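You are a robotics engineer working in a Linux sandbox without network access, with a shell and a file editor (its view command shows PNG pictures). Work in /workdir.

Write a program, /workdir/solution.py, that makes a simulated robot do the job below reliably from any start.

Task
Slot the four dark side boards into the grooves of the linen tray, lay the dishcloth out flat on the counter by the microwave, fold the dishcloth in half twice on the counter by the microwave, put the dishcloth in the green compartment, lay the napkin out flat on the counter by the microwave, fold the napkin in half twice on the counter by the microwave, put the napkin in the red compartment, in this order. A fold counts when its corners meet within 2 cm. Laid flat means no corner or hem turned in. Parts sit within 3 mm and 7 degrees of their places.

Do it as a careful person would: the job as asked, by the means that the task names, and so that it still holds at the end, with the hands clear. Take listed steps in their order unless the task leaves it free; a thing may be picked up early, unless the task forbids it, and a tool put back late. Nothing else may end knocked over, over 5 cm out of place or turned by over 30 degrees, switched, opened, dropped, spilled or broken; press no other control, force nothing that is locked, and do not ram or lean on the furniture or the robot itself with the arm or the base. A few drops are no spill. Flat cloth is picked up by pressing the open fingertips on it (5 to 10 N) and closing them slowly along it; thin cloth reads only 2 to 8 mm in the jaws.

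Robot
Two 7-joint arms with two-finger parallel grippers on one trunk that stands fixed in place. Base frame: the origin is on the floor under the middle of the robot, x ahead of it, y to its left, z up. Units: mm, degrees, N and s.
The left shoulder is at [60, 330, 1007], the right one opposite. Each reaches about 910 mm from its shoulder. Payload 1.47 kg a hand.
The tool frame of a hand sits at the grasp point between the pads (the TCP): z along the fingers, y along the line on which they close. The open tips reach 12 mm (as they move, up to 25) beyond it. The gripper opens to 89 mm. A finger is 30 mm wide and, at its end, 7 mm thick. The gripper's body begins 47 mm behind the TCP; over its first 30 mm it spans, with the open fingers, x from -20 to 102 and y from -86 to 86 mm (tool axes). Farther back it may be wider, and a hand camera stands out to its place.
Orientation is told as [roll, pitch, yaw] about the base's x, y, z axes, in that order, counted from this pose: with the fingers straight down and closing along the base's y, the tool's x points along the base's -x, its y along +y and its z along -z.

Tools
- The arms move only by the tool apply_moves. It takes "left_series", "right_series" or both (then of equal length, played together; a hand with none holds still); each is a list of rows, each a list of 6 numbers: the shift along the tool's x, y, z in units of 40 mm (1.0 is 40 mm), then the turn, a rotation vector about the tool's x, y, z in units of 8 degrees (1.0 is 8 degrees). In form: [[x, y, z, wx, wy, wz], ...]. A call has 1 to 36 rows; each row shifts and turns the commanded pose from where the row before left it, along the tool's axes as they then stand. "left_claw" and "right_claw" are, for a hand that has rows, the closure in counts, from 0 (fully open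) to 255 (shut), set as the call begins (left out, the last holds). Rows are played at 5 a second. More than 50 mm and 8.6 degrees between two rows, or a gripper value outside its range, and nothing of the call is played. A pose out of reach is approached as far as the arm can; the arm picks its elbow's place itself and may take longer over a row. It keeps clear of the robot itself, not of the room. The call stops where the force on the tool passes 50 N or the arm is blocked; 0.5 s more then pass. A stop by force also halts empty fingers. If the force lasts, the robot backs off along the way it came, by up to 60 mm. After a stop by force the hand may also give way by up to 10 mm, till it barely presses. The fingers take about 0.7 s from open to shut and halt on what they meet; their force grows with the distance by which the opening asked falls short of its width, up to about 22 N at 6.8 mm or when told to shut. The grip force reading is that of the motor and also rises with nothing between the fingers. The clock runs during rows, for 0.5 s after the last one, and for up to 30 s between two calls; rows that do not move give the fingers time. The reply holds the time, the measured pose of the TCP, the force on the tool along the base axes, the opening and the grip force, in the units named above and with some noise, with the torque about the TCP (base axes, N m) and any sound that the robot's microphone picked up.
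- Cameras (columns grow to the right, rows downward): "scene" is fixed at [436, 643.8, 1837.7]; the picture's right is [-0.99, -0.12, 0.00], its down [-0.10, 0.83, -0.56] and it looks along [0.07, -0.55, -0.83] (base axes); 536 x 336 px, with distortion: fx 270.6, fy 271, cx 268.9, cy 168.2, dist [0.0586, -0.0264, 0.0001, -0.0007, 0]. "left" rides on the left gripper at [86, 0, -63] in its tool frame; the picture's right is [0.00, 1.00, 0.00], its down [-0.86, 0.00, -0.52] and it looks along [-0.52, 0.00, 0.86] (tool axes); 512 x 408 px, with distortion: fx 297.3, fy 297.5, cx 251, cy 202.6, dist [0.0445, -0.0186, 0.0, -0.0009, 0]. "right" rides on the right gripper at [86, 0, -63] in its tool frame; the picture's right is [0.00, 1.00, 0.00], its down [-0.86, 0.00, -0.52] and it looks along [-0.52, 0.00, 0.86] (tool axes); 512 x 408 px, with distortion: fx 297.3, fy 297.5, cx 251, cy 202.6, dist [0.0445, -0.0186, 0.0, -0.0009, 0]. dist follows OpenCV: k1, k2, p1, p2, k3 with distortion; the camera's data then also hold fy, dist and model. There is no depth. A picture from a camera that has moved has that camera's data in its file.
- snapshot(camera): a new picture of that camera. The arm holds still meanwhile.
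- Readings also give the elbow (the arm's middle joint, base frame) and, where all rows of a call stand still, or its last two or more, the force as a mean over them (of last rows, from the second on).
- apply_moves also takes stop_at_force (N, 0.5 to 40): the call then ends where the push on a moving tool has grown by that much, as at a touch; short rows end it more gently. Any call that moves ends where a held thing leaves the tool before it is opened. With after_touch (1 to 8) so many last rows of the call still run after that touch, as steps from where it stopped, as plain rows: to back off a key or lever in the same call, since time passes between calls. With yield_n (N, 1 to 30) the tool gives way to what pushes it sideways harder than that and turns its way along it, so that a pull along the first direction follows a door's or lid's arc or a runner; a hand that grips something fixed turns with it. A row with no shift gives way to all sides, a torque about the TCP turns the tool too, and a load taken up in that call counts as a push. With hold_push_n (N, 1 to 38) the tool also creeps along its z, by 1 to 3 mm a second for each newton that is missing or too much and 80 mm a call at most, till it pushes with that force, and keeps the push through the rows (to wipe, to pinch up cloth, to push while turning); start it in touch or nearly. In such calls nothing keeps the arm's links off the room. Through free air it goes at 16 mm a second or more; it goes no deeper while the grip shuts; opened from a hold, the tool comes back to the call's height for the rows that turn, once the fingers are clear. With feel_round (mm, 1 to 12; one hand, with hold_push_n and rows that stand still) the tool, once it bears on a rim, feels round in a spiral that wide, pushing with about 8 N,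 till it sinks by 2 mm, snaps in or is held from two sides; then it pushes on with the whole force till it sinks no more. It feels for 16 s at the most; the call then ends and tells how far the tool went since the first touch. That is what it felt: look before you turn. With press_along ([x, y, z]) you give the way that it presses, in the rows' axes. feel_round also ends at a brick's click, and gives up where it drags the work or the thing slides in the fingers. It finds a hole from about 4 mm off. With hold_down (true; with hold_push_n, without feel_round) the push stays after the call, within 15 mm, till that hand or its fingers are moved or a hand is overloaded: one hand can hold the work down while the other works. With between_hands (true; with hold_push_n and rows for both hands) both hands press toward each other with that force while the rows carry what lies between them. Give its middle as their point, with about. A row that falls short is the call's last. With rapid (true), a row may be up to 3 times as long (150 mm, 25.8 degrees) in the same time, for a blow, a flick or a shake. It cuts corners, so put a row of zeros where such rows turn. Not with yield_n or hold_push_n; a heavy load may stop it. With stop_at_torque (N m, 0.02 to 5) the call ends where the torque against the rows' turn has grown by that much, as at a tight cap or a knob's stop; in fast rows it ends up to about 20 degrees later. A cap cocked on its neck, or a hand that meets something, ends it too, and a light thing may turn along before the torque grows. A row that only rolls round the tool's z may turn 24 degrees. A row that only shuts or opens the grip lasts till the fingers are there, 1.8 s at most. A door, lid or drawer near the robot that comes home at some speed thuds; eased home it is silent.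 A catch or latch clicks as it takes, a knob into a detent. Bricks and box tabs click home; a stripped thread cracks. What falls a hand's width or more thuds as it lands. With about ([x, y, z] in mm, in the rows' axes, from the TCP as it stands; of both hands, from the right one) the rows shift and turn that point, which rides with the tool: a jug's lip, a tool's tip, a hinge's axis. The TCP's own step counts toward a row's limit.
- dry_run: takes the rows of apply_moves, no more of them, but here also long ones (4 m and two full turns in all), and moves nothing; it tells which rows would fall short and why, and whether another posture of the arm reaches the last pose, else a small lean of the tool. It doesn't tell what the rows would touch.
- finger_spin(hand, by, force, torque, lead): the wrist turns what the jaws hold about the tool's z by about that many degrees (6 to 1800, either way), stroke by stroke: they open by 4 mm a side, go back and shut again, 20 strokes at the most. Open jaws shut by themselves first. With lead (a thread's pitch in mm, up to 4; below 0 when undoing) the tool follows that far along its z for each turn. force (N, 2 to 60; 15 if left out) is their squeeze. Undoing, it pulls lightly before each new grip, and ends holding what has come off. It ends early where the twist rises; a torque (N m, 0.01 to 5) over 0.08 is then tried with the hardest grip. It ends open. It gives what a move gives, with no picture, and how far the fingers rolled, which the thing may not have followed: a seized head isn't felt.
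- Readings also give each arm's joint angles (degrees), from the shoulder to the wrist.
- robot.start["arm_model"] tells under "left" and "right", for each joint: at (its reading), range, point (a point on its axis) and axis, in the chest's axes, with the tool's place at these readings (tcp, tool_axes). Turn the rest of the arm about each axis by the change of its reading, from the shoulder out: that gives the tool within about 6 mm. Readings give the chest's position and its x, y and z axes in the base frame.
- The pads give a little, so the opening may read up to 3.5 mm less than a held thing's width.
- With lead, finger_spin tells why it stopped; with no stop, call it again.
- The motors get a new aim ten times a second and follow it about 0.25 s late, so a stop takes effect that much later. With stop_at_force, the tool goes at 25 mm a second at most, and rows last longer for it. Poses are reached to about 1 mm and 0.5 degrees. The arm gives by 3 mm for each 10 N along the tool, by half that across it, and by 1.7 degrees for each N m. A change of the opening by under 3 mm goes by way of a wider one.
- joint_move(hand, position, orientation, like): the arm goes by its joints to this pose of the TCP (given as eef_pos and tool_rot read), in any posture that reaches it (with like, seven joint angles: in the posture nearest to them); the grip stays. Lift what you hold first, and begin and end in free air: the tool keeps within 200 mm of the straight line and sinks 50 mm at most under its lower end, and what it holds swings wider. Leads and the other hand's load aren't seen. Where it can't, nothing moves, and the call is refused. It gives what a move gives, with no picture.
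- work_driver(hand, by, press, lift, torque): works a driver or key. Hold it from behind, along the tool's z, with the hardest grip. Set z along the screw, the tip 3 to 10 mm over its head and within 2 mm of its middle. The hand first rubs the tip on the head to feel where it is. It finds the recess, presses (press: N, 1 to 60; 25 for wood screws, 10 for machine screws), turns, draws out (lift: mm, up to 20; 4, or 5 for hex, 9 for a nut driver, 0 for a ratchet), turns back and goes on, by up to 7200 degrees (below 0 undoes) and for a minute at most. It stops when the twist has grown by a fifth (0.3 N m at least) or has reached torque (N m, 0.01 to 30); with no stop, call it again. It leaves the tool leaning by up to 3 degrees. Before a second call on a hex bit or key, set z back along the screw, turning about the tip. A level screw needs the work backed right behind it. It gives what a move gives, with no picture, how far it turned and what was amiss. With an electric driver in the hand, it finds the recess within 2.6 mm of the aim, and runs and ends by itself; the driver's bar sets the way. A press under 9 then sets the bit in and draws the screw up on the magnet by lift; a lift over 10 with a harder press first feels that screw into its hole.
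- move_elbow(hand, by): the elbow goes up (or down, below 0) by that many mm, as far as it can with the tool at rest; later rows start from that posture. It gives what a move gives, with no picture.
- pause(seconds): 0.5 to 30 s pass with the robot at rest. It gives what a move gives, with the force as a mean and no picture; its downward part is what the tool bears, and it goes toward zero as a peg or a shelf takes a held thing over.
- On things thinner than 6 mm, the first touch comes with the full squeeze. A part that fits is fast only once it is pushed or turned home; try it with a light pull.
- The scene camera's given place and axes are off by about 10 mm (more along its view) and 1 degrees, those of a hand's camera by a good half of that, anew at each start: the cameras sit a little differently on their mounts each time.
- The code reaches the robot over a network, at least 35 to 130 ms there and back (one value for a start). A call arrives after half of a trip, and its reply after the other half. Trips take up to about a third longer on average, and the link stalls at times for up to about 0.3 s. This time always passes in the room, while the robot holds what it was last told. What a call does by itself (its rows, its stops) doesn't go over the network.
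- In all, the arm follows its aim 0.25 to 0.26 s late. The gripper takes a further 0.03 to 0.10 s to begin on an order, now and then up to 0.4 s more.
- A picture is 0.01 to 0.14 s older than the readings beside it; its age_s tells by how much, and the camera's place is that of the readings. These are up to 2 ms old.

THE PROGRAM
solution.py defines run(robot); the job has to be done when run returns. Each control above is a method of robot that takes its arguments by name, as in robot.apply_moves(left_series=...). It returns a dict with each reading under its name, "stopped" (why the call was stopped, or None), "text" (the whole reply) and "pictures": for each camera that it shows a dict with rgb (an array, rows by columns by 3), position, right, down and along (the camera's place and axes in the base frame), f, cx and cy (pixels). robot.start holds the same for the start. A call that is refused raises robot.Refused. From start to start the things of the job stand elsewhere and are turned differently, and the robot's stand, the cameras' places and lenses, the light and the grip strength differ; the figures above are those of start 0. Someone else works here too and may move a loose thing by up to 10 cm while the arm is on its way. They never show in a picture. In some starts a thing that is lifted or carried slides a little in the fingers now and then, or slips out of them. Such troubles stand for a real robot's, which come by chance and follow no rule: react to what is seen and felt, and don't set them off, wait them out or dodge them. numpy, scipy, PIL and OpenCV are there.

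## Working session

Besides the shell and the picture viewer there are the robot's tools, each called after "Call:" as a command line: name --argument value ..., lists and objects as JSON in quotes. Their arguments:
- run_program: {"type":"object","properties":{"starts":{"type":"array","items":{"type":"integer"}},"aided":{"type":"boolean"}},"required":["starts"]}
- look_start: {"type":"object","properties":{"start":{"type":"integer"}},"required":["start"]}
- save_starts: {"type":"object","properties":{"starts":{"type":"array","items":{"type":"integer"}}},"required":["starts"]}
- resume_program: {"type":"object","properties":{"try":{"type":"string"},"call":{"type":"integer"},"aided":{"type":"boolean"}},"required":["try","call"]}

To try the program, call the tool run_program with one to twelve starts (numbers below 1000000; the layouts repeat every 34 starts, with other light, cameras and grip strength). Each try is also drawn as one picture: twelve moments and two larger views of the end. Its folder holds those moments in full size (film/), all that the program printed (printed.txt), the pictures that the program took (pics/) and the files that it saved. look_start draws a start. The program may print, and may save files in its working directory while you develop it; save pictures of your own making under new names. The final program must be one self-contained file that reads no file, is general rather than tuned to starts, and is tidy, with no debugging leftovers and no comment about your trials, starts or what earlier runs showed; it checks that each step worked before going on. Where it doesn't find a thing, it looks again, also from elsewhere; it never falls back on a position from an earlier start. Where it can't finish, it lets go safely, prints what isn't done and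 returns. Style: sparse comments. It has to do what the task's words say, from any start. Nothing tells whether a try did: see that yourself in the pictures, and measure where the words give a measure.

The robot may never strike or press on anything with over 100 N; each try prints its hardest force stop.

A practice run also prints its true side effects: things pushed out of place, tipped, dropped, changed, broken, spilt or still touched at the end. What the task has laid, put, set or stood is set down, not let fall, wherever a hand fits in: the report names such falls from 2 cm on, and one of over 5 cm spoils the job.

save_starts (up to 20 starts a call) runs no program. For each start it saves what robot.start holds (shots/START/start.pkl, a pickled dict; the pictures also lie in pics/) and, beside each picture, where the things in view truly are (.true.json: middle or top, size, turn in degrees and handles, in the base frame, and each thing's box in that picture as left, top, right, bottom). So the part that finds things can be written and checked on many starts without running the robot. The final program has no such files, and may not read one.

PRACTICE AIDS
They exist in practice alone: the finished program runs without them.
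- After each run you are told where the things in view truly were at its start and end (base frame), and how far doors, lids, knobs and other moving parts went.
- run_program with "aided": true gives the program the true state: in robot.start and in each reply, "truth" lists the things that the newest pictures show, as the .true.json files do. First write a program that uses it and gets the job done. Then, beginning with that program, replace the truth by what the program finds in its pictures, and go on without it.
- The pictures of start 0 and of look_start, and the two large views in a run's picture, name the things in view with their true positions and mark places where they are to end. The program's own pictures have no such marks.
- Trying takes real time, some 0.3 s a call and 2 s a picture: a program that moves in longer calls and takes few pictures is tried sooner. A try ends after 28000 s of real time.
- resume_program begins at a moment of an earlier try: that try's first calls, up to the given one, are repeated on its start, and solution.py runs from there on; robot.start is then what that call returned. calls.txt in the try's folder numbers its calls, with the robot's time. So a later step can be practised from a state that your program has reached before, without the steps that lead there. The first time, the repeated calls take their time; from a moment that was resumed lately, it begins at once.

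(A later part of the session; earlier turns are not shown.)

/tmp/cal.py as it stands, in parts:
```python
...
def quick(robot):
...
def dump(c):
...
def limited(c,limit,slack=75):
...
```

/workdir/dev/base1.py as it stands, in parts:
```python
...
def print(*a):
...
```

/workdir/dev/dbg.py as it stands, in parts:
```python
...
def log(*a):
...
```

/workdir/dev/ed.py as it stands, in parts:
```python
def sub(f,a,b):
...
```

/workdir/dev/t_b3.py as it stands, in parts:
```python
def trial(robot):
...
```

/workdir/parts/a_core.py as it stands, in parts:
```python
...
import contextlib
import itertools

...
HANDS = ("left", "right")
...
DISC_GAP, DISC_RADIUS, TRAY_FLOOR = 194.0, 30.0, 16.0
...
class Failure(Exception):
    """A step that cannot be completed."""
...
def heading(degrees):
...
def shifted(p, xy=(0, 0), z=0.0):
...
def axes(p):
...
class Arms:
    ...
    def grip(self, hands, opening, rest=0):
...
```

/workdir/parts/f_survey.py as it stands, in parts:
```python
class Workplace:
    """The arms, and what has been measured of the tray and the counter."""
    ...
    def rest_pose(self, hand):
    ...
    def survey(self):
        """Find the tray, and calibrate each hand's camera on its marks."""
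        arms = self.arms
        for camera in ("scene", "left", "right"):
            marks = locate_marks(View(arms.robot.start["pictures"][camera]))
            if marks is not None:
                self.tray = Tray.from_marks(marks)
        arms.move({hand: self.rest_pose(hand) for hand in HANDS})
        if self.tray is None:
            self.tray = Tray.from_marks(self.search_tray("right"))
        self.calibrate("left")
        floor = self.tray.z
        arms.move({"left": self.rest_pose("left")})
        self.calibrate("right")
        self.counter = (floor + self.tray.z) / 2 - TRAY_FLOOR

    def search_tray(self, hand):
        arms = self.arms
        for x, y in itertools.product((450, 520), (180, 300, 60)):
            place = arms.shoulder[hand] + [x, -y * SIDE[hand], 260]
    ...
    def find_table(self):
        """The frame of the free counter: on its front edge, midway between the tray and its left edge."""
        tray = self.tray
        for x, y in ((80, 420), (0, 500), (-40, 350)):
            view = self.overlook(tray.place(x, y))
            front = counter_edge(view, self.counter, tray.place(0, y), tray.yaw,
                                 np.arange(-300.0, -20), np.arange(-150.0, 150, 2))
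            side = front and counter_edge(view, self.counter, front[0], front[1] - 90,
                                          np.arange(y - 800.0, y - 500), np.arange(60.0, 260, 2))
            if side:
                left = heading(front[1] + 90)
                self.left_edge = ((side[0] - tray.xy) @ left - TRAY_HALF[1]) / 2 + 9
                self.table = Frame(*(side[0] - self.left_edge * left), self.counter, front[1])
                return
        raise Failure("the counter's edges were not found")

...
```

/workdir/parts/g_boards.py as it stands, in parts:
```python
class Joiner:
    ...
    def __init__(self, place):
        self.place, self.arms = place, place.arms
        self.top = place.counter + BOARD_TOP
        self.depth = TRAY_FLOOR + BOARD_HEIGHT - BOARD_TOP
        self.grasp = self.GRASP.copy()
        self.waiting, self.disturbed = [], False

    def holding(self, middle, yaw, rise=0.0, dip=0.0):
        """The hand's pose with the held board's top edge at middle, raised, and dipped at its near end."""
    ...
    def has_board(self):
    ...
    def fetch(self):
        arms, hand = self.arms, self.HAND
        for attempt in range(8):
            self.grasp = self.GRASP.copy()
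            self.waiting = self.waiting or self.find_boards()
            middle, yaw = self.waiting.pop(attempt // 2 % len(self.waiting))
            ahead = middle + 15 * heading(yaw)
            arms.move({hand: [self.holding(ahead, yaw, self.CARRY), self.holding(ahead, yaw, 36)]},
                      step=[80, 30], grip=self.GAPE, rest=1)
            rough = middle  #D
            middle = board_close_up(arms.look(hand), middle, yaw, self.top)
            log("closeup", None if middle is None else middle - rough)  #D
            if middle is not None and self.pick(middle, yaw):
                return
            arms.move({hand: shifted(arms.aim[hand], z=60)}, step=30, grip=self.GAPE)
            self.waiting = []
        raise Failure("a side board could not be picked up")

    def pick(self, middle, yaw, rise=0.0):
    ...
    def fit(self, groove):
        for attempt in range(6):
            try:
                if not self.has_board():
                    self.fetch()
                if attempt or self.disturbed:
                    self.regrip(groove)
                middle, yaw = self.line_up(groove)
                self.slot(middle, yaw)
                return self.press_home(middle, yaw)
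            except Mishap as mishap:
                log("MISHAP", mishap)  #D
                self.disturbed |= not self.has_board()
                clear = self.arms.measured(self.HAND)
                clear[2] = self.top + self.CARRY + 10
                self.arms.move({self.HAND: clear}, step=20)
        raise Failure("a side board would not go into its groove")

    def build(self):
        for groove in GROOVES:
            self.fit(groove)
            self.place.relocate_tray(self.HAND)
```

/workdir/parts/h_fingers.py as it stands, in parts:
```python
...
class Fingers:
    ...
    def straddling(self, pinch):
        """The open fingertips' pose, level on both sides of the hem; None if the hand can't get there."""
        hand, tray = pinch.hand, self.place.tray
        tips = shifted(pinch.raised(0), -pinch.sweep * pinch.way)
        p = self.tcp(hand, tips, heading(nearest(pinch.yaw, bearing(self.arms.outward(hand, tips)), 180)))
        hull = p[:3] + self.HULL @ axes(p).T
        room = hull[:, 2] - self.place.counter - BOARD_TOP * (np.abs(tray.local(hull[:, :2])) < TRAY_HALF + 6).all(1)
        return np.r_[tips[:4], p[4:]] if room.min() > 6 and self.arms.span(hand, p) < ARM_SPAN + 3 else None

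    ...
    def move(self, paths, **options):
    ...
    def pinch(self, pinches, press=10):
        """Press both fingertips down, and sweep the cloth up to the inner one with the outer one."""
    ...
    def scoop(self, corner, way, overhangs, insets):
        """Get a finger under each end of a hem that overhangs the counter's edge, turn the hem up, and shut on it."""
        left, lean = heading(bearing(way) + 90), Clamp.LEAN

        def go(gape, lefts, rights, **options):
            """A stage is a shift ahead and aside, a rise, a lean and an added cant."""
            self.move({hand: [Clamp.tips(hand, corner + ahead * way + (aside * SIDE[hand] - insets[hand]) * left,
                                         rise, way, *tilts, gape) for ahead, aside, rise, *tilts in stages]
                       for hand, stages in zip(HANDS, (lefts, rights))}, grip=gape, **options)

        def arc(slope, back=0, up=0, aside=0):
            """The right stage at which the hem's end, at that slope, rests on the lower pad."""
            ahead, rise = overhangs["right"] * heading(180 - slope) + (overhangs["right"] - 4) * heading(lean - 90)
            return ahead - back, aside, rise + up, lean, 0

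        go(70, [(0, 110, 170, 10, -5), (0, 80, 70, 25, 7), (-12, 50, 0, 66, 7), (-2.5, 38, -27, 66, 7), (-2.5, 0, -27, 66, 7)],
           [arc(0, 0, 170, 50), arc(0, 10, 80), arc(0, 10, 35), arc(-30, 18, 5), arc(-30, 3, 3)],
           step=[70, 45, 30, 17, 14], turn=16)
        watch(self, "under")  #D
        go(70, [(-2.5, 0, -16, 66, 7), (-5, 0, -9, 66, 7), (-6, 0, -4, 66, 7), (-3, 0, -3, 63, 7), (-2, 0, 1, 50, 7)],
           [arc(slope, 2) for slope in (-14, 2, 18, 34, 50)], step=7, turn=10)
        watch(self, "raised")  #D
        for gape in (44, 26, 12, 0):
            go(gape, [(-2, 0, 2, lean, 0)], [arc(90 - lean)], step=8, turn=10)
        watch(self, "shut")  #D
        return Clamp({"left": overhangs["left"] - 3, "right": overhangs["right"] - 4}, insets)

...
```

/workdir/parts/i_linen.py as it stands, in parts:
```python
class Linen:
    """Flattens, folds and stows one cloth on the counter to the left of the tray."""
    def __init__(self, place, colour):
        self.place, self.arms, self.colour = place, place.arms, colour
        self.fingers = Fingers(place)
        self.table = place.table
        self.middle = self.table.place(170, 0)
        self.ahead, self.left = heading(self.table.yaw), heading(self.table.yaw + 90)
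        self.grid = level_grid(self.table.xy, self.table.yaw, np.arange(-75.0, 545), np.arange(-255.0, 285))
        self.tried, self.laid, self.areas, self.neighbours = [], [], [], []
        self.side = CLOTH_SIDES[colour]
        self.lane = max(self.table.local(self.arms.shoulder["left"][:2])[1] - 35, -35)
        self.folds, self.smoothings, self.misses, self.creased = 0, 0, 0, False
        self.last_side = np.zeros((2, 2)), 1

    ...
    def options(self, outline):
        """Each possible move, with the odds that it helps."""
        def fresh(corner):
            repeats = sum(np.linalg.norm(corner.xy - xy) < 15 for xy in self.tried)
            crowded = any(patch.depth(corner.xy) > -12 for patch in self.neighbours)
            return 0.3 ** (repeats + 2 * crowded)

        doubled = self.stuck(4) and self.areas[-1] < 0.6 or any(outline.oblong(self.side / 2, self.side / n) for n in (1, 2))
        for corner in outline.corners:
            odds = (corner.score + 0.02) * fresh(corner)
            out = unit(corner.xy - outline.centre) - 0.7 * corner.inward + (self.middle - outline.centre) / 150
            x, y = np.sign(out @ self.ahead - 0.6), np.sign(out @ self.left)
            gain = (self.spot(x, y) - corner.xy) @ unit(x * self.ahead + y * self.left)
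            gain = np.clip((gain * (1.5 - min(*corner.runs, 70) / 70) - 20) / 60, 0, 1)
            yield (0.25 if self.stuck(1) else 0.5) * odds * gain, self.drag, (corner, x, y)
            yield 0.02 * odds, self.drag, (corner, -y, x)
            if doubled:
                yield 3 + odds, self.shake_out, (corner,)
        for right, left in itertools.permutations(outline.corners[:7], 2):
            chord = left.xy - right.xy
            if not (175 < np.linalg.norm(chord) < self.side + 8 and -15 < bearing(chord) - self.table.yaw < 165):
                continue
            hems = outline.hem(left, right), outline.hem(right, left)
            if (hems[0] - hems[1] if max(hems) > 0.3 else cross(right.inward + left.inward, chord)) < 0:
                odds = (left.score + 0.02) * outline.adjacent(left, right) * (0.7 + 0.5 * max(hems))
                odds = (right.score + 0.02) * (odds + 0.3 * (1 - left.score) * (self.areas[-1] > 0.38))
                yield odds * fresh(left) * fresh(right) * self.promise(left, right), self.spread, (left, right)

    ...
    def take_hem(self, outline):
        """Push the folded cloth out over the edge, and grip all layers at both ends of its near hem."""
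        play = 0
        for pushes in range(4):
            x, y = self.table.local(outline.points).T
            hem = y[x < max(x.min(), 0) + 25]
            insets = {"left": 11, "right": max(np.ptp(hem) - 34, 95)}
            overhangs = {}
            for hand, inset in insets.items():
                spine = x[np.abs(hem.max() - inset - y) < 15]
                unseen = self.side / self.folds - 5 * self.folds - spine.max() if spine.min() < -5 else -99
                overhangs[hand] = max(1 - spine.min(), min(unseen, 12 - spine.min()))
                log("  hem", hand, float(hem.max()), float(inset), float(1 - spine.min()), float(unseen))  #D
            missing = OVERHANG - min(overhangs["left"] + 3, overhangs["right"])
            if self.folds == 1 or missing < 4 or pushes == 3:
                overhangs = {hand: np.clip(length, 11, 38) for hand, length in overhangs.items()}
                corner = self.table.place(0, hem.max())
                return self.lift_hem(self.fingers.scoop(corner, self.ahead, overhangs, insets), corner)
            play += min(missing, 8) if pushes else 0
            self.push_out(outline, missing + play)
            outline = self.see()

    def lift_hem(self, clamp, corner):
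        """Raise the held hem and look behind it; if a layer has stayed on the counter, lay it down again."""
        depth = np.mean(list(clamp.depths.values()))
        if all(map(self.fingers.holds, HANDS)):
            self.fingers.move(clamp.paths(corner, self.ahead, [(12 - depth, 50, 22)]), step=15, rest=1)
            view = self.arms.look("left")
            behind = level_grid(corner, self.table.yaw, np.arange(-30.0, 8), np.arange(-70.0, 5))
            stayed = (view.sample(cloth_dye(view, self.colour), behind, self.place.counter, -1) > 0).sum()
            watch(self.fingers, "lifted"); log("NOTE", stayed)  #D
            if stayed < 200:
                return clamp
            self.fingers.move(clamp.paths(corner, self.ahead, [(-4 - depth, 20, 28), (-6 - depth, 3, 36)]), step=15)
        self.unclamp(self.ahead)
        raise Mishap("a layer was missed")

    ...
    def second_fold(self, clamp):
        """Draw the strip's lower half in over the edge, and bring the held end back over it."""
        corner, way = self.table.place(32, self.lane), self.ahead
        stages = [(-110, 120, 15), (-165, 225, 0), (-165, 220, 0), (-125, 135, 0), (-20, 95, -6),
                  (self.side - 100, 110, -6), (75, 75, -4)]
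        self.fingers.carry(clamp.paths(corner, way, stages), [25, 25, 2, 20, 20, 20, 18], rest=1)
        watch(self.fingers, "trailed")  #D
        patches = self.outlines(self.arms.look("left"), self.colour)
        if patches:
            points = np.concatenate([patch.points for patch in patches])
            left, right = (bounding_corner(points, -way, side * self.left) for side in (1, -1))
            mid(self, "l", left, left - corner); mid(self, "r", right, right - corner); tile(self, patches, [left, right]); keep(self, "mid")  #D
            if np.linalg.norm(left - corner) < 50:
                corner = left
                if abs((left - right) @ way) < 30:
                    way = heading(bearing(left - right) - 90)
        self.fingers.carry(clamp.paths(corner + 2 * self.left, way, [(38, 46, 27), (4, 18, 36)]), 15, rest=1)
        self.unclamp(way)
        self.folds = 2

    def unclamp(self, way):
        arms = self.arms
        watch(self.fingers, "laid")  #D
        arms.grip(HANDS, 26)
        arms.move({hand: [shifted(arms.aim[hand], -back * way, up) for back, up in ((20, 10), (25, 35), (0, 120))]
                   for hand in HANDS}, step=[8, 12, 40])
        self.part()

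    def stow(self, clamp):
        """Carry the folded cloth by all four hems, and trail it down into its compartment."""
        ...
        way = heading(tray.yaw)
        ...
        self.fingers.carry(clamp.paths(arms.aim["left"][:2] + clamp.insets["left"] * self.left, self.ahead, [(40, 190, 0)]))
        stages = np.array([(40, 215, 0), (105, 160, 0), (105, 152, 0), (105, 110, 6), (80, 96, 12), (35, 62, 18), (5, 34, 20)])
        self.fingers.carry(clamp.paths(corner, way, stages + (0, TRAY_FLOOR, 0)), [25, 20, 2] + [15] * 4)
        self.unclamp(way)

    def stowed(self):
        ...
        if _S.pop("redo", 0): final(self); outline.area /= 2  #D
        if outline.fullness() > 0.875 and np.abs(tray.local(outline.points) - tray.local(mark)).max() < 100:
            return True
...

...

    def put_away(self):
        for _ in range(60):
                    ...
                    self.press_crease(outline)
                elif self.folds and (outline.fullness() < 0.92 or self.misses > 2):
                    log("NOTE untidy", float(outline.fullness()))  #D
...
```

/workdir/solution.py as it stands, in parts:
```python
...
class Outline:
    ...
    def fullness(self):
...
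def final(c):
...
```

```bash
cd /workdir && for f in mk.sh cal.sh res.sh dbg.py t_all.py t_b3.py t_b4.py ed.py; do echo "=== $f"; cat dev/$f; done; ls dev; ls | head -30
```

```text
=== mk.sh
#!/bin/bash
# mk.sh tailfile
cd /workdir; cat parts/[a-y]_*.py dev/dbg.py > dev/sol.py; cat dev/sol.py "$1" > solution.py; python3 -m py_compile solution.py
=== cal.sh
#!/bin/bash
# cal.sh tail : build with all known calibrations inlined
cd /workdir; python3 - > /tmp/cal.py <<'Q'
import pickle
F={2:338.2,7:302.4,15:425.0,22:319.2,26:355.4,34:358.6,35:316.3,37:331.3,39:352.8,48:319.9,56:320.1,67:327.8}; D={}
for s,f in F.items():
    m,T=pickle.load(open('runs/049_start%d/cal.pkl'%s,'rb')); D[f]=(s,{h:v.round(3).tolist() for h,v in m.items()},[float(x) for x in (*T['xy'],T['z'],T['yaw'])])
print('_CAL=%r'%D)
print('''def quick(robot):
    w=Workplace(robot); s,m,T=_CAL[round(robot.start['pictures']['scene']['f'],1)]
    w.arms.mount={h:np.array(v) for h,v in m.items()}; w.tray=Tray(*T); w.counter=w.tray.z-16
    w.arms.move({h:w.rest_pose(h) for h in HANDS}); _pickle.dump((w.arms.mount,vars(w.tray)),open('cal.pkl','wb'))
    return w,s
class Enough(Exception): pass
def dump(c):
    o=c.see(); p=c.fingers.easiest([Pinch('left',o.centre,heading(a),60) for a in (0,90)],c.place.tray.mark(c.colour),0)
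    try:
        c.fingers.pinch([p],9); m=c.place.tray.mark(c.colour)
        c.fingers.carry({'left':[p.raised(300),pose(m,300,p.yaw),pose(m,70,p.yaw)]},60)
    except Mishap: pass
    c.fingers.let_go(['left'],50)
def limited(c,limit,slack=75):
    a=c.arms; n=[0]; oo=c.open_out; see=c.see
    def open_out(o):
        if n[0] or a.reading['clock']>limit: raise Enough
        oo(o)
    def see2():
        n[0]=max(n[0],c.folds)
        if a.reading['clock']>limit+slack: raise Failure('time')
        return see()
    c.open_out=open_out; c.see=see2
    try: c.put_away(); final(c); return True
    except Enough: log('NOTE enough')
''')
Q
cat /tmp/cal.py "$1" > /tmp/tail.py; dev/mk.sh /tmp/tail.py
=== res.sh
#!/bin/bash
# res.sh tail rundir : build with the calibration of that run inlined
cd /workdir; python3 - "$2" > /tmp/cal.py <<'P'
import pickle,sys
m,T=pickle.load(open('runs/'+sys.argv[1]+'/cal.pkl','rb'))
print('''def resumed(robot):
    w=Workplace(robot); w.arms.mount={h:np.array(v) for h,v in %r.items()}; w.tray=Tray(%f,%f,%f,%f); w.counter=w.tray.z-16
    _pickle.dump((w.arms.mount,vars(w.tray)),open('cal.pkl','wb'))
    w.table=Frame(*w.tray.place(-145,415),w.counter,w.tray.yaw); w.left_edge=230
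    return w
_Arms=Arms
class Arms(_Arms):
    def __init__(s,robot):
        robot.start.setdefault('pictures',{})
        for h in HANDS: robot.start['pictures'][h]=robot.snapshot(camera=h)['pictures'][h]
        robot.start.setdefault('arm_model',{h:{'point':[[60,330*SIDE[h],0]]} for h in HANDS})
        _Arms.__init__(s,robot)
'''%({h:v.tolist() for h,v in m.items()},*T['xy'],T['z'],T['yaw']))
P
cat /tmp/cal.py "$1" > /tmp/tail.py; dev/mk.sh /tmp/tail.py
=== dbg.py


import time as _time, pickle as _pickle
_T0=_time.time(); _S={'tiles':[],'calls':0}
def log(*a):
    with open('log.txt','a') as f: f.write(' '.join(str(np.round(x,1).tolist()) if isinstance(x,np.ndarray) else (f'{x:.2f}' if isinstance(x,float) else str(x)) for x in a)+'\n')
def say(a,h,tag=''):
    l=a.reading
    log(tag,h[0],'t',l['clock'],'rt',round(_time.time()-_T0),a.measured(h),'F',l[h+'_force'],'w',l[h+'_grip_width'],l[h+'_gripper_force'],'q',[round(x) for x in l[h+'_joint angles']])
def which(robot):
    p=robot.start['pictures']['scene']['position'][0]
    T={0:436,1:427.6,2:1085.6,4:776.3,6:1123.1,9:685.9,16:1131.3,21:944.0,24:1114.7,26:1128.9,27:476.8,31:317.7}
    return min(T,key=lambda k:abs(T[k]-p))
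def run(robot):
    import traceback
    try: trial(robot)
    except Exception: log(traceback.format_exc()[-600:])
def dbg_look(a,cam):
    r=a.robot.snapshot(camera=cam); v=View(r['pictures'][cam],a.mount[cam]); _S['view']=v; _S['truth']=r.get('truth',[]); _S['t']=r.get('clock',a.reading['clock'])
    return v
def true_cloth(colour):
    for t in _S['truth']:
        if t['name']==('dishcloth' if colour=='green' else 'napkin'): return t
def gaps(t):
    c=np.array(t['own_corners']); d=np.linalg.norm(c[:,None]-c,axis=2)
    if d.max()<90: return 'GAP4 %d'%d.max()
    s=np.sort(d[np.triu_indices(4,1)])
    return 'GAP2 %d %d'%(s[0],s[1]) if s[1]<70 and s[2]>200 else ''
def tile(c,outs,marks=(),grid=None,z=2):
    g=(c.grid if grid is None else grid)[::-1,::-1]; v=_S['view']; im=v.sample(v.rgb,g,c.place.counter+z).copy()
    e0=g[1,0]-g[0,0]; e1=g[0,1]-g[0,0]
    px=lambda p:(int(round((p[:2]-g[0,0])@e1/(e1@e1))),int(round((p[:2]-g[0,0])@e0/(e0@e0))))
    for q in outs:
        for k in q.corners[:5]:
            if k.score>0.03: cv2.line(im,px(k.xy),px(k.xy+20*k.inward),(0,255,255),2); cv2.putText(im,'%d'%(100*k.score),px(k.xy-14*k.inward),0,0.6,(0,0,255),2)
    t=true_cloth(c.colour)
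    for k in (t['own_corners'] if t else []): cv2.circle(im,px(np.array(k)),4,(255,255,0),-1)
    for m in marks: cv2.drawMarker(im,px(np.array(m)),(255,0,255),0,14,2)
    _S['tiles'].append(im); _S['px']=px; flush()
def flush(): cv2.imwrite('tile%02d.jpg'%len(_S['tiles']),_S['tiles'][-1][...,::-1])
def note(c,o):
    _S['colour']=c.colour; _S['c']=c
    t=true_cloth(c.colour); tile(c,[o]); keep(c,'see',o.points)
    log('see#%d'%len(_S['tiles']),'t',_S['t'],round(o.area),*((np.array(t['own_corners']).astype(int).tolist(),t['lies_open'],int(t['top_z']),gaps(t)) if t else ()))
def did(name,worth,details):
    log('  do',name,float(worth),[getattr(d,'xy',np.array(d)).round().tolist() for d in details])
    im=_S['tiles'][-1]
    cv2.putText(im,name+' '+' '.join(str(int(d)) for d in details if np.isscalar(d)),(5,25),0,0.9,(255,0,255),2)
    for d in details:
        if hasattr(d,'xy'): cv2.circle(im,_S['px'](d.xy),14,(255,0,255),2)
    flush()
def mid(c,h,p,gap):
    t=true_cloth(c.colour)
    log('  mid',h[0],p.round(),np.round(gap),[[int(x) for x in k] for k in t['own_corners'] if np.linalg.norm(k[:2]-p)<60] if t else '')
def final(c):
    w=c.place; a=w.arms; T=w.tray
    tile(c,[],grid=level_grid(T.mark(c.colour),T.yaw,np.arange(-150,150,.5),np.arange(-125,125,.5)),z=20); t=true_cloth(c.colour); keep(c,'final')
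    if t: log('final#%d'%len(_S['tiles']),'t',_S['t'],(np.array(t['centre'][:2])-T.mark(c.colour)).round(),np.array(t['own_corners']).astype(int).tolist(),t['lies_open'],int(t['top_z']),gaps(t))
def peek(c,tag):
    if not _S.get('peek'): return
    c.arms.look('left'); t=true_cloth(c.colour); log(' ',tag,t and np.array(t['own_corners']).astype(int).tolist(),[(c.arms.width(h),c.arms.force(h).round().tolist()) for h in HANDS])
def keep(c,kind,extra=None):
    v=_S['view']; _S['kept']=_S.get('kept',0)+1
    _pickle.dump(dict(kind=kind,tile=len(_S['tiles']),colour=c.colour,folds=c.folds,picture=v.picture,mount=c.arms.mount['left'],tray=vars(c.table),truth=true_cloth(c.colour),extra=extra,aim=c.arms.aim),open('k%03d.pkl'%_S['kept'],'wb'))
def judge(c,o):
    t=true_cloth(c.colour); k=np.array(t['own_corners']); d=np.linalg.norm(k[:,None]-k,axis=2); s=np.sort(d[np.triu_indices(4,1)])
    if c.folds or len(c.areas)>=_S.get('most',8): return True
    return t['lies_open']>=0.95 and s[0]>268 and max(o.depth(p) for p in k)<5 and k[:,2].max()<925
def lifted(c,behind):
    t=true_cloth(c.colour); keep(c,'lift',behind); log('  lifted',behind,t and np.array(t['own_corners']).astype(int).tolist(),[c.arms.width(h) for h in HANDS])
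def watch(f,tag):
    a=f.arms
    if tag not in('shut','laid','lifted') and not _S.get('watch'): return
    v=a.look('left'); _S['w']=_S.get('w',0)+1; im=v.rgb[...,::-1].copy(); cv2.putText(im,tag,(5,45),0,0.8,(255,0,255),2); cv2.imwrite('w%02d.jpg'%_S['w'],im)
    t=true_cloth(_S['colour']); log('  w',tag,t and np.array(t['own_corners']).astype(int).tolist(),[a.width(h) for h in HANDS],[a.force(h).round().astype(int).tolist() for h in HANDS],[round(float(np.linalg.norm(a.measured(h)-a.aim[h]))) for h in HANDS]); keep(_S['c'],tag)
=== t_all.py
def trial(robot):
    w=Workplace(robot); a=w.arms; w.survey()
    _pickle.dump((a.mount,vars(w.tray)),open('cal.pkl','wb'))
    try: Joiner(w).build()
    except Failure as f: log('FAIL boards',f); a.grip(['right'],30); a.move({'right':shifted(a.aim['right'],z=80)})
    say(a,'right','BOARDS'); w.find_table()
    for colour in ('green','red'):
        c=Linen(w,colour); c.put_away(); final(c)
=== t_b3.py
def trial(robot):
    w,s=quick(robot); w.find_table(); c=Linen(w,'green')
    try:
        if not limited(c,150,110): dump(c)
    except Failure as f:
        log('FAIL',f); dump(Linen(w,'green'))
    limited(Linen(w,'red'),320,90)
=== t_b4.py
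def trial(robot):
    w,s=quick(robot); w.find_table(); dump(Linen(w,'green')); c=Linen(w,'red'); _S['redo']=1; see=c.see
    def see2():
        if w.arms.reading['clock']>330: raise Failure('time')
        return see()
    c.see=see2; c.put_away(); final(c)
=== ed.py
def sub(f,a,b):
    f='/workdir/'+f; s=open(f).read(); assert a in s,(f,a); open(f,'w').write(s.replace(a,b,1))
def between(f,a,b,new):
    f='/workdir/'+f; s=open(f).read(); i=s.index(a); j=s.index(b,i+1) if b else len(s); open(f,'w').write(s[:i]+new+s[j:])
base0.py
base1.py
cal.sh
crop.py
curl.py
cz.py
dbg.py
droop.py
ed.py
f1.py
fin.py
fk.py
fl.py
flatstat.py
fs.py
h_linen_old.py
hs.py
i_linen_037.py
i_linen_mid.py
irons.py
keep043
keep045
keep049
keep051
keep052
lg.sh
lib.py
mk.sh
mkset.py
mock.py
mont.py
pairs.py
pin.py
pk.py
pol.py
raw.py
res.sh
scenes0.png
scenes1.png
scenes2.png
seq.py
show.sh
sides.py
sol.py
sp.py
st.py
story.py
strip.py
stw.py
sum.sh
summ.py
t_all.py
t_b1.py
t_b2.py
t_b3.py
t_b4.py
t_boards.py
t_cloth.py
t_e1.py
t_e10.py
t_e11.py
t_e12.py
t_e13.py
t_e14.py
t_e15.py
t_e16.py
t_e17.py
t_e2.py
t_e3.py
t_e4.py
t_e5.py
t_e6.py
t_e7.py
t_e8.py
t_e9.py
t_k1.py
tiles.py
v.png
var.sh
__pycache__
dev
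parts
pics
runs
shots
solution.py
start0
```

```bash
cd /workdir && mkdir -p dev/keep053 && cp parts/*.py dev/keep053/ && python3 - <<'E'
import sys; sys.path.insert(0,'dev')
from ed import *
L='parts/i_linen.py'; F='parts/h_fingers.py'; G='parts/g_boards.py'
sub(L,"[(40, 215, 0), (105, 160, 0), (105, 152, 0), (105, 110, 6), (80, 96, 12), (35, 62, 18), (5, 34, 20)]",
      "[(40, 215, 0), (115, 160, 0), (115, 152, 0), (115, 110, 6), (85, 96, 12), (32, 62, 18), (-10, 32, 20)]")
sub(L,"[25, 20, 2] + [15] * 4)\n        self.unclamp(way)","[25, 20, 2] + [15] * 4)\n        self.unclamp(way, 20)")
sub(L,"[(38, 46, 27), (4, 18, 36)]","[(41, 46, 27), (8, 18, 36)]")
sub(L,"def unclamp(self, way):","def unclamp(self, way, gape=26):")
sub(L,"arms.grip(HANDS, 26)\n        arms.move({hand: [shifted(arms.aim[hand], -back * way, up) for back, up in ((20, 10), (25, 35), (0, 120))]",
      "arms.grip(HANDS, gape)\n        arms.move({hand: [shifted(arms.aim[hand], -back * way, up) for back, up in ((18, 9), (25, 35), (0, 120))]")
sub(L,"if self.folds == 1 or missing < 4 or pushes == 3:","if self.folds == 1 or missing < 7.5 or pushes == 3:")
sub(L,"np.arange(-70.0, 5))","np.arange(-150.0, 5))")
sub(L,"[(-4 - depth, 20, 28), (-6 - depth, 3, 36)]","[(-depth, 26, 28), (-2 - depth, 12, 36)]")
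sub(L,"yield 3 + odds, self.shake_out, (corner,)","yield 3 + fresh(corner) * (2 + corner.inward @ (self.ahead - self.left)), self.shake_out, (corner,)")
sub(L,"outline.fullness() > 0.875 and","outline.fullness() > 0.82 and")
sub(L,"(outline.fullness() < 0.92 or self.misses > 2)","(self.misses > 2 if self.misses else outline.fullness() < 0.92)")
sub(F,"""            ahead, rise = overhangs["right"] * heading(180 - slope) + (overhangs["right"] - 4) * heading(lean - 90)
""","""            depth = overhangs["right"] - 4 + (90 - lean - slope) / 11
            ahead, rise = overhangs["right"] * heading(180 - slope) + depth * heading(lean - 90)
""")
sub(F,"go(70, [(0, 110","go(80, [(0, 110")
sub(F,"go(70, [(-2.5, 0, -16","go(80, [(-2.5, 0, -16")
sub(F,"for gape in (44, 26, 12, 0):","for gape in (50, 28, 12, 0):")
sub(F,"hull = p[:3] + self.HULL @ axes(p).T","hull = p[:3] + self.HULL[self.HULL[:, 2] <= -pinch.floor] @ axes(p).T")
sub(G,"self.waiting, self.disturbed = [], False","self.waiting, self.disturbed, self.source = [], False, None")
sub(G,"            if middle is not None and self.pick(middle, yaw):\n                return","            if middle is not None and self.pick(middle, yaw):\n                self.source = middle, yaw\n                return")
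sub(G,"""        raise Failure("a side board would not go into its groove")
""","""        raise Failure("a side board would not go into its groove")

    def recover(self):
        \"\"\"Put a board that is still held back where it stood.\"\"\"
        arms, hand = self.arms, self.HAND
        if self.source and self.has_board():
            arms.move({hand: self.holding(*self.source, self.CARRY)}, step=45, turn=14)
            arms.move({hand: self.holding(*self.source)}, step=5, stop_at_force=4)
        arms.grip([hand], self.GAPE)
        arms.move({hand: shifted(arms.aim[hand], z=80)}, step=30)
""")
sub(G,"def build(self):","def work(self):")
sub(L,"def put_away(self):","def work(self):")
open('parts/z_run.py','w').write('''

def run(robot):
    place = Workplace(robot)
    jobs = [("slot the side boards into the tray", Joiner),
            ("flatten, fold and stow the dishcloth", functools.partial(Linen, colour="green")),
            ("flatten, fold and stow the napkin", functools.partial(Linen, colour="red"))]
    troubles = Failure, Mishap, robot.Refused
    worker = None
    try:
        place.survey()
        while jobs:
            worker = jobs[0][1](place)
            worker.work()
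            del jobs[0]
    except troubles as trouble:
        print("Not done (%s): %s." % (trouble, "; ".join(name for name, _ in jobs)))
        if worker:
            with contextlib.suppress(*troubles):
                worker.recover()
    place.arms.move({hand: place.rest_pose(hand) for hand in HANDS}, step=60)
''')
sub('parts/a_core.py',"import itertools","import functools\nimport itertools")
sub('parts/f_survey.py',"""        self.counter = (floor + self.tray.z) / 2 - TRAY_FLOOR
""","""        self.counter = (floor + self.tray.z) / 2 - TRAY_FLOOR
        arms.move({"right": self.rest_pose("right")})
        self.find_table()
        arms.move({"left": self.rest_pose("left")})
""")
sub('parts/f_survey.py','"""Find the tray, and calibrate each hand\'s camera on its marks."""','"""Find the tray, calibrate each hand\'s camera on its marks, and measure the counter."""')
E
sed -i 's/put_away()/work()/g; s/\.build()/.work()/g' dev/cal.sh dev/t_b3.py dev/t_b4.py dev/t_all.py dev/t_b2.py dev/t_boards.py dev/mock.py
cat > dev/final.sh <<'E'
#!/bin/bash
# final.sh : the self-contained program
cd /workdir; cat parts/[a-z]_*.py | grep -v '#D$' > solution.py; python3 -m py_compile solution.py && python3 -m pyflakes solution.py 2>/dev/null; wc -l solution.py
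E
chmod +x dev/final.sh; dev/final.sh; cat dev/mock.py; cat dev/stw.py dev/story.py
```

```text
1496 solution.py
import sys,os,pickle,glob; sys.path.insert(0,'/workdir/dev'); os.makedirs('/tmp/mock',exist_ok=True); os.chdir('/tmp/mock'); os.system('rm -f /tmp/mock/*')
import sol; from sol import *
from lib import load
class Robot:
    class Refused(Exception): pass
    def __init__(s):
        s.start=pickle.load(open('/workdir/shots/3/start.pkl','rb')); s.r=dict(s.start); s.t=0; s.arms=None
        s.P={h:np.array(s.start[h+'_eef_pos']) for h in HANDS}; s.R={h:Rotation.from_euler('xyz',s.start[h+'_tool_rot'],degrees=True).as_matrix()@FINGERS_DOWN for h in HANDS}; s.yaw={}
    def apply_moves(s,**k):
        r=dict(s.r); a=s.arms
        for h in HANDS:
            s.yaw.setdefault(h,a.aim[h][3]); worst=0
            for row in k.get(h+'_series',[]):
                row=np.array(row); m=3 if k.get('rapid') else 1
                assert np.linalg.norm(row[:3])*40<=50*m+.01 and np.linalg.norm(row[3:])*8<=8.6*m+.01,row
                s.P[h]=s.P[h]+s.R[h]@row[:3]*40; s.R[h]=s.R[h]@Rotation.from_rotvec(row[3:]*8,degrees=True).as_matrix()
                p=pose_of(s.P[h],s.R[h],s.yaw[h]); s.yaw[h]=p[3]; w=SIDE[h]*(p[3]-bearing(a.outward(h,p)))
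                if (a.span(h,p)>ARM_SPAN+8 or abs(w-180)>175) and not worst: print('  reach',h,p.round(),round(a.span(h,p)),round(w)); worst=1
                r[h+'_joint angles']=[0]*6+[w-180]
            if h+'_claw' in k: r[h+'_grip_width']=max(3,OPEN*(1-k[h+'_claw']/255))
            r[h+'_eef_pos']=s.P[h].tolist(); r[h+'_tool_rot']=Rotation.from_matrix(s.R[h]@FINGERS_DOWN).as_euler('xyz',degrees=True).tolist()
            r[h+'_force']=[0,0,max(0,936-s.P[h][2])*1.3]
        s.t+=0.5+0.2*max(len(k.get(h+'_series',[])) for h in HANDS); r['clock']=s.t; r['stopped']=None; s.r=r; return r
    def joint_move(s,**k): return s.r
    def snapshot(s,camera): return dict(pictures={camera:s.pic},truth=[])
def setup(off=(50,50)):
    R=Robot(); w=Workplace(R); R.arms=w.arms; w.tray=Tray(505+off[0],-145+off[1],926,0); w.counter=910; w.table=Frame(*w.tray.place(-145,415),910,0); w.left_edge=230; w.arms.move({h:w.rest_pose(h) for h in HANDS}); return R,w
def rect(c,yaw,a,b):
    k=[c+x*a/2*heading(yaw)+y*b/2*heading(yaw+90) for x,y in((-1,-1),(1,-1),(1,1),(-1,1))]
    return Outline(np.concatenate([np.linspace(k[i-1],k[i],int(np.linalg.norm(k[i]-k[i-1])),endpoint=False) for i in range(4)]),True,np.zeros((0,2)))
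if __name__=='__main__':
  for off in ((0,0),(50,50),(0,100),(-50,-50),(-50,50)):
    R,w=setup(off); sol.cloth_dye0=sol.cloth_dye; c=Linen(w,'green'); T=w.tray; print(off)
    R.pic=load(sorted(glob.glob('/workdir/runs/033_start3/pics/*left.png'))[-1]); c.see()
    o=rect(c.middle,0,284,284)
    c.areas=[1]
    for worth,act,det in c.options(o):
        if worth>0.3:
            ok=act(*det); print(' ',act.__name__,[(d.xy-T.xy).round().tolist() for d in det[:2]],ok,w.arms.aim['right'].round() if ok else ''); c.see()
    c.drag(o.corners[0],1,1)
    _co=sol.cloth_outlines; sol.cloth_outlines=lambda *a:[rect(T.mark('green'),0,240,140)]; print('  stowed',c.stowed()); sol.cloth_outlines=_co; c.stowed=lambda:True
    F=w.table; seq=iter([o,o,rect(F.place(128,-78),0,286,144),rect(F.place(128,-78),0,286,144),rect(F.place(112,-78),3,144,144),rect(F.place(47,-78),3,144,144),o])
    c.see=lambda: next(seq); c.outlines=lambda h,k:[]; w.relocate_tray=lambda *a:0; c.shake_out(o.corners[0]); sol.judge=lambda c,o:True; c.work(); c.recover()
  os.system('grep -E "MISHAP|SHORT" log.txt | cut -c1-100 | head')
import sys,glob,re,ast,pickle,numpy as np,os
sys.path.insert(0,'/workdir/dev'); os.chdir('/tmp')
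from sol import *
f=lambda C:' '.join(','.join('%d'%x for x in c) for c in np.round(C))
for r in sys.argv[1].split(','):
  for d in sorted(glob.glob(f'/workdir/runs/{r}_start*')):
    K=[pickle.load(open(x,'rb')) for x in sorted(glob.glob(d+'/k*.pkl'))]; K=[k for k in K if k['truth']]
    W=[re.search(r'\]\] (\[.*?\])',l).group(1).replace(' ','') for l in open(d+'/log.txt') if l.startswith('  w ') and ']] [' in l and 'None' not in l]; wi=0; out=[]
    for k in K:
        C=np.array(k['truth']['own_corners'])
        if k['kind'] in('shut','lifted','laid','under','raised'): w=W[wi]; wi+=1
        if k['kind']=='see' and k['folds']==0: I=[np.argmax(C[:,:2]@w) for w in((-1,-1),(1,-1),(1,1),(-1,1))]
        if k['folds']<2: continue
        C=C[I]
        if k['kind']=='see': out=['see '+f(C-[k['tray']['xy'][0],C[:,1].max(),910])]
        if k['kind'] in('laid',):
            p=k['aim']['left']; F=axes(p); tip=p[:3]+24.5*F[:,2]; n=F[:,1]; up=unit(np.array([0,0,1])-n[2]*n)
            out.append('held '+f(np.c_[(C-tip)@up+11.5,(C-tip)[:,1]+9.6])+' w'+w)
        if k['kind']=='final': print(d.split('/')[-1][1:].replace('_start','/'),' | '.join(out),'| F',f(C-[C[:,0].min(),C[:,1].max(),926]))
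import sys,glob,re
# story.py run [starts]
for d in sorted(glob.glob(f'/workdir/runs/{sys.argv[1]}_start*'),key=lambda d:int(d.split('start')[-1])):
    s=d.split('start')[-1]
    if len(sys.argv)>2 and s not in sys.argv[2].split(','): continue
    o=[]
    for l in open(d+'/log.txt'):
        w=l.split()
        if not w: continue
        if l.startswith(('see#','final#')):
            m=re.search(r'\]\] ([0-9.]+) \d+ ?(GAP.*)?',l); o.append(('#' if l[0]=='s' else 'FINAL#')+w[0].split('#')[1]+':'+((m.group(2) or m.group(1)[2:]).replace('GAP','G').replace(' ','/') if m else ''))
        elif w[0]=='do': o.append(w[1][0].upper()+('h' if w[1]=='shake_out' else ''))
        elif w[0] in('MISHAP','FAIL','NOTE'): o.append('['+l.strip()[len(w[0])+1:][:46]+']')
        elif w[0]=='STOP': o.append('[STOP]')
        elif w[0]=='SHORT': o.append('[short '+l.split('] ')[1][0]+']')
        elif w[0]=='taut': o[-1]+=w[1][:3]
        elif w[0]=='close': o.append('c'+w[1])
        elif 'Failure:' in l or 'Error' in l or 'Refused' in l: o.append('['+l.strip().split('Failure: ')[-1][:70]+']')
    print(s+':',' '.join(o))
```

```bash
cd /workdir && python3 - <<'E'
import sys; sys.path.insert(0,'dev')
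from ed import *
S='parts/f_survey.py'
sub(S,"""        arms.move({"right": self.rest_pose("right")})
        self.find_table()
        arms.move({"left": self.rest_pose("left")})
""","")
sub(S,'"""Find the tray, calibrate each hand\'s camera on its marks, and measure the counter."""','"""Find the tray, and calibrate each hand\'s camera on its marks."""')
sub(S,"""self.counter, front[1])
                return
""","""self.counter, front[1])
                return self.table
""")
sub('parts/i_linen.py',"self.table = place.table","self.table = place.find_table()")
sub('dev/mock.py',"w.left_edge=230;","w.left_edge=230; w.find_table=lambda: w.table;")
open('dev/t_b3.py','w').write('''def trial(robot):
    w,s=quick(robot); c=Linen(w,'green')
    try:
        if not limited(c,150,110): dump(c)
    except Failure as f:
        log('FAIL',f); dump(Linen(w,'green'))
    limited(Linen(w,'red'),340,100)
''')
E
dev/cal.sh dev/t_b3.py && python3 dev/mock.py | grep -v spread
```

```text
(0, 0)
  stowed False
(50, 50)
  stowed False
(0, 100)
  stowed False
(-50, -50)
  stowed False
(-50, 50)
  stowed False
```

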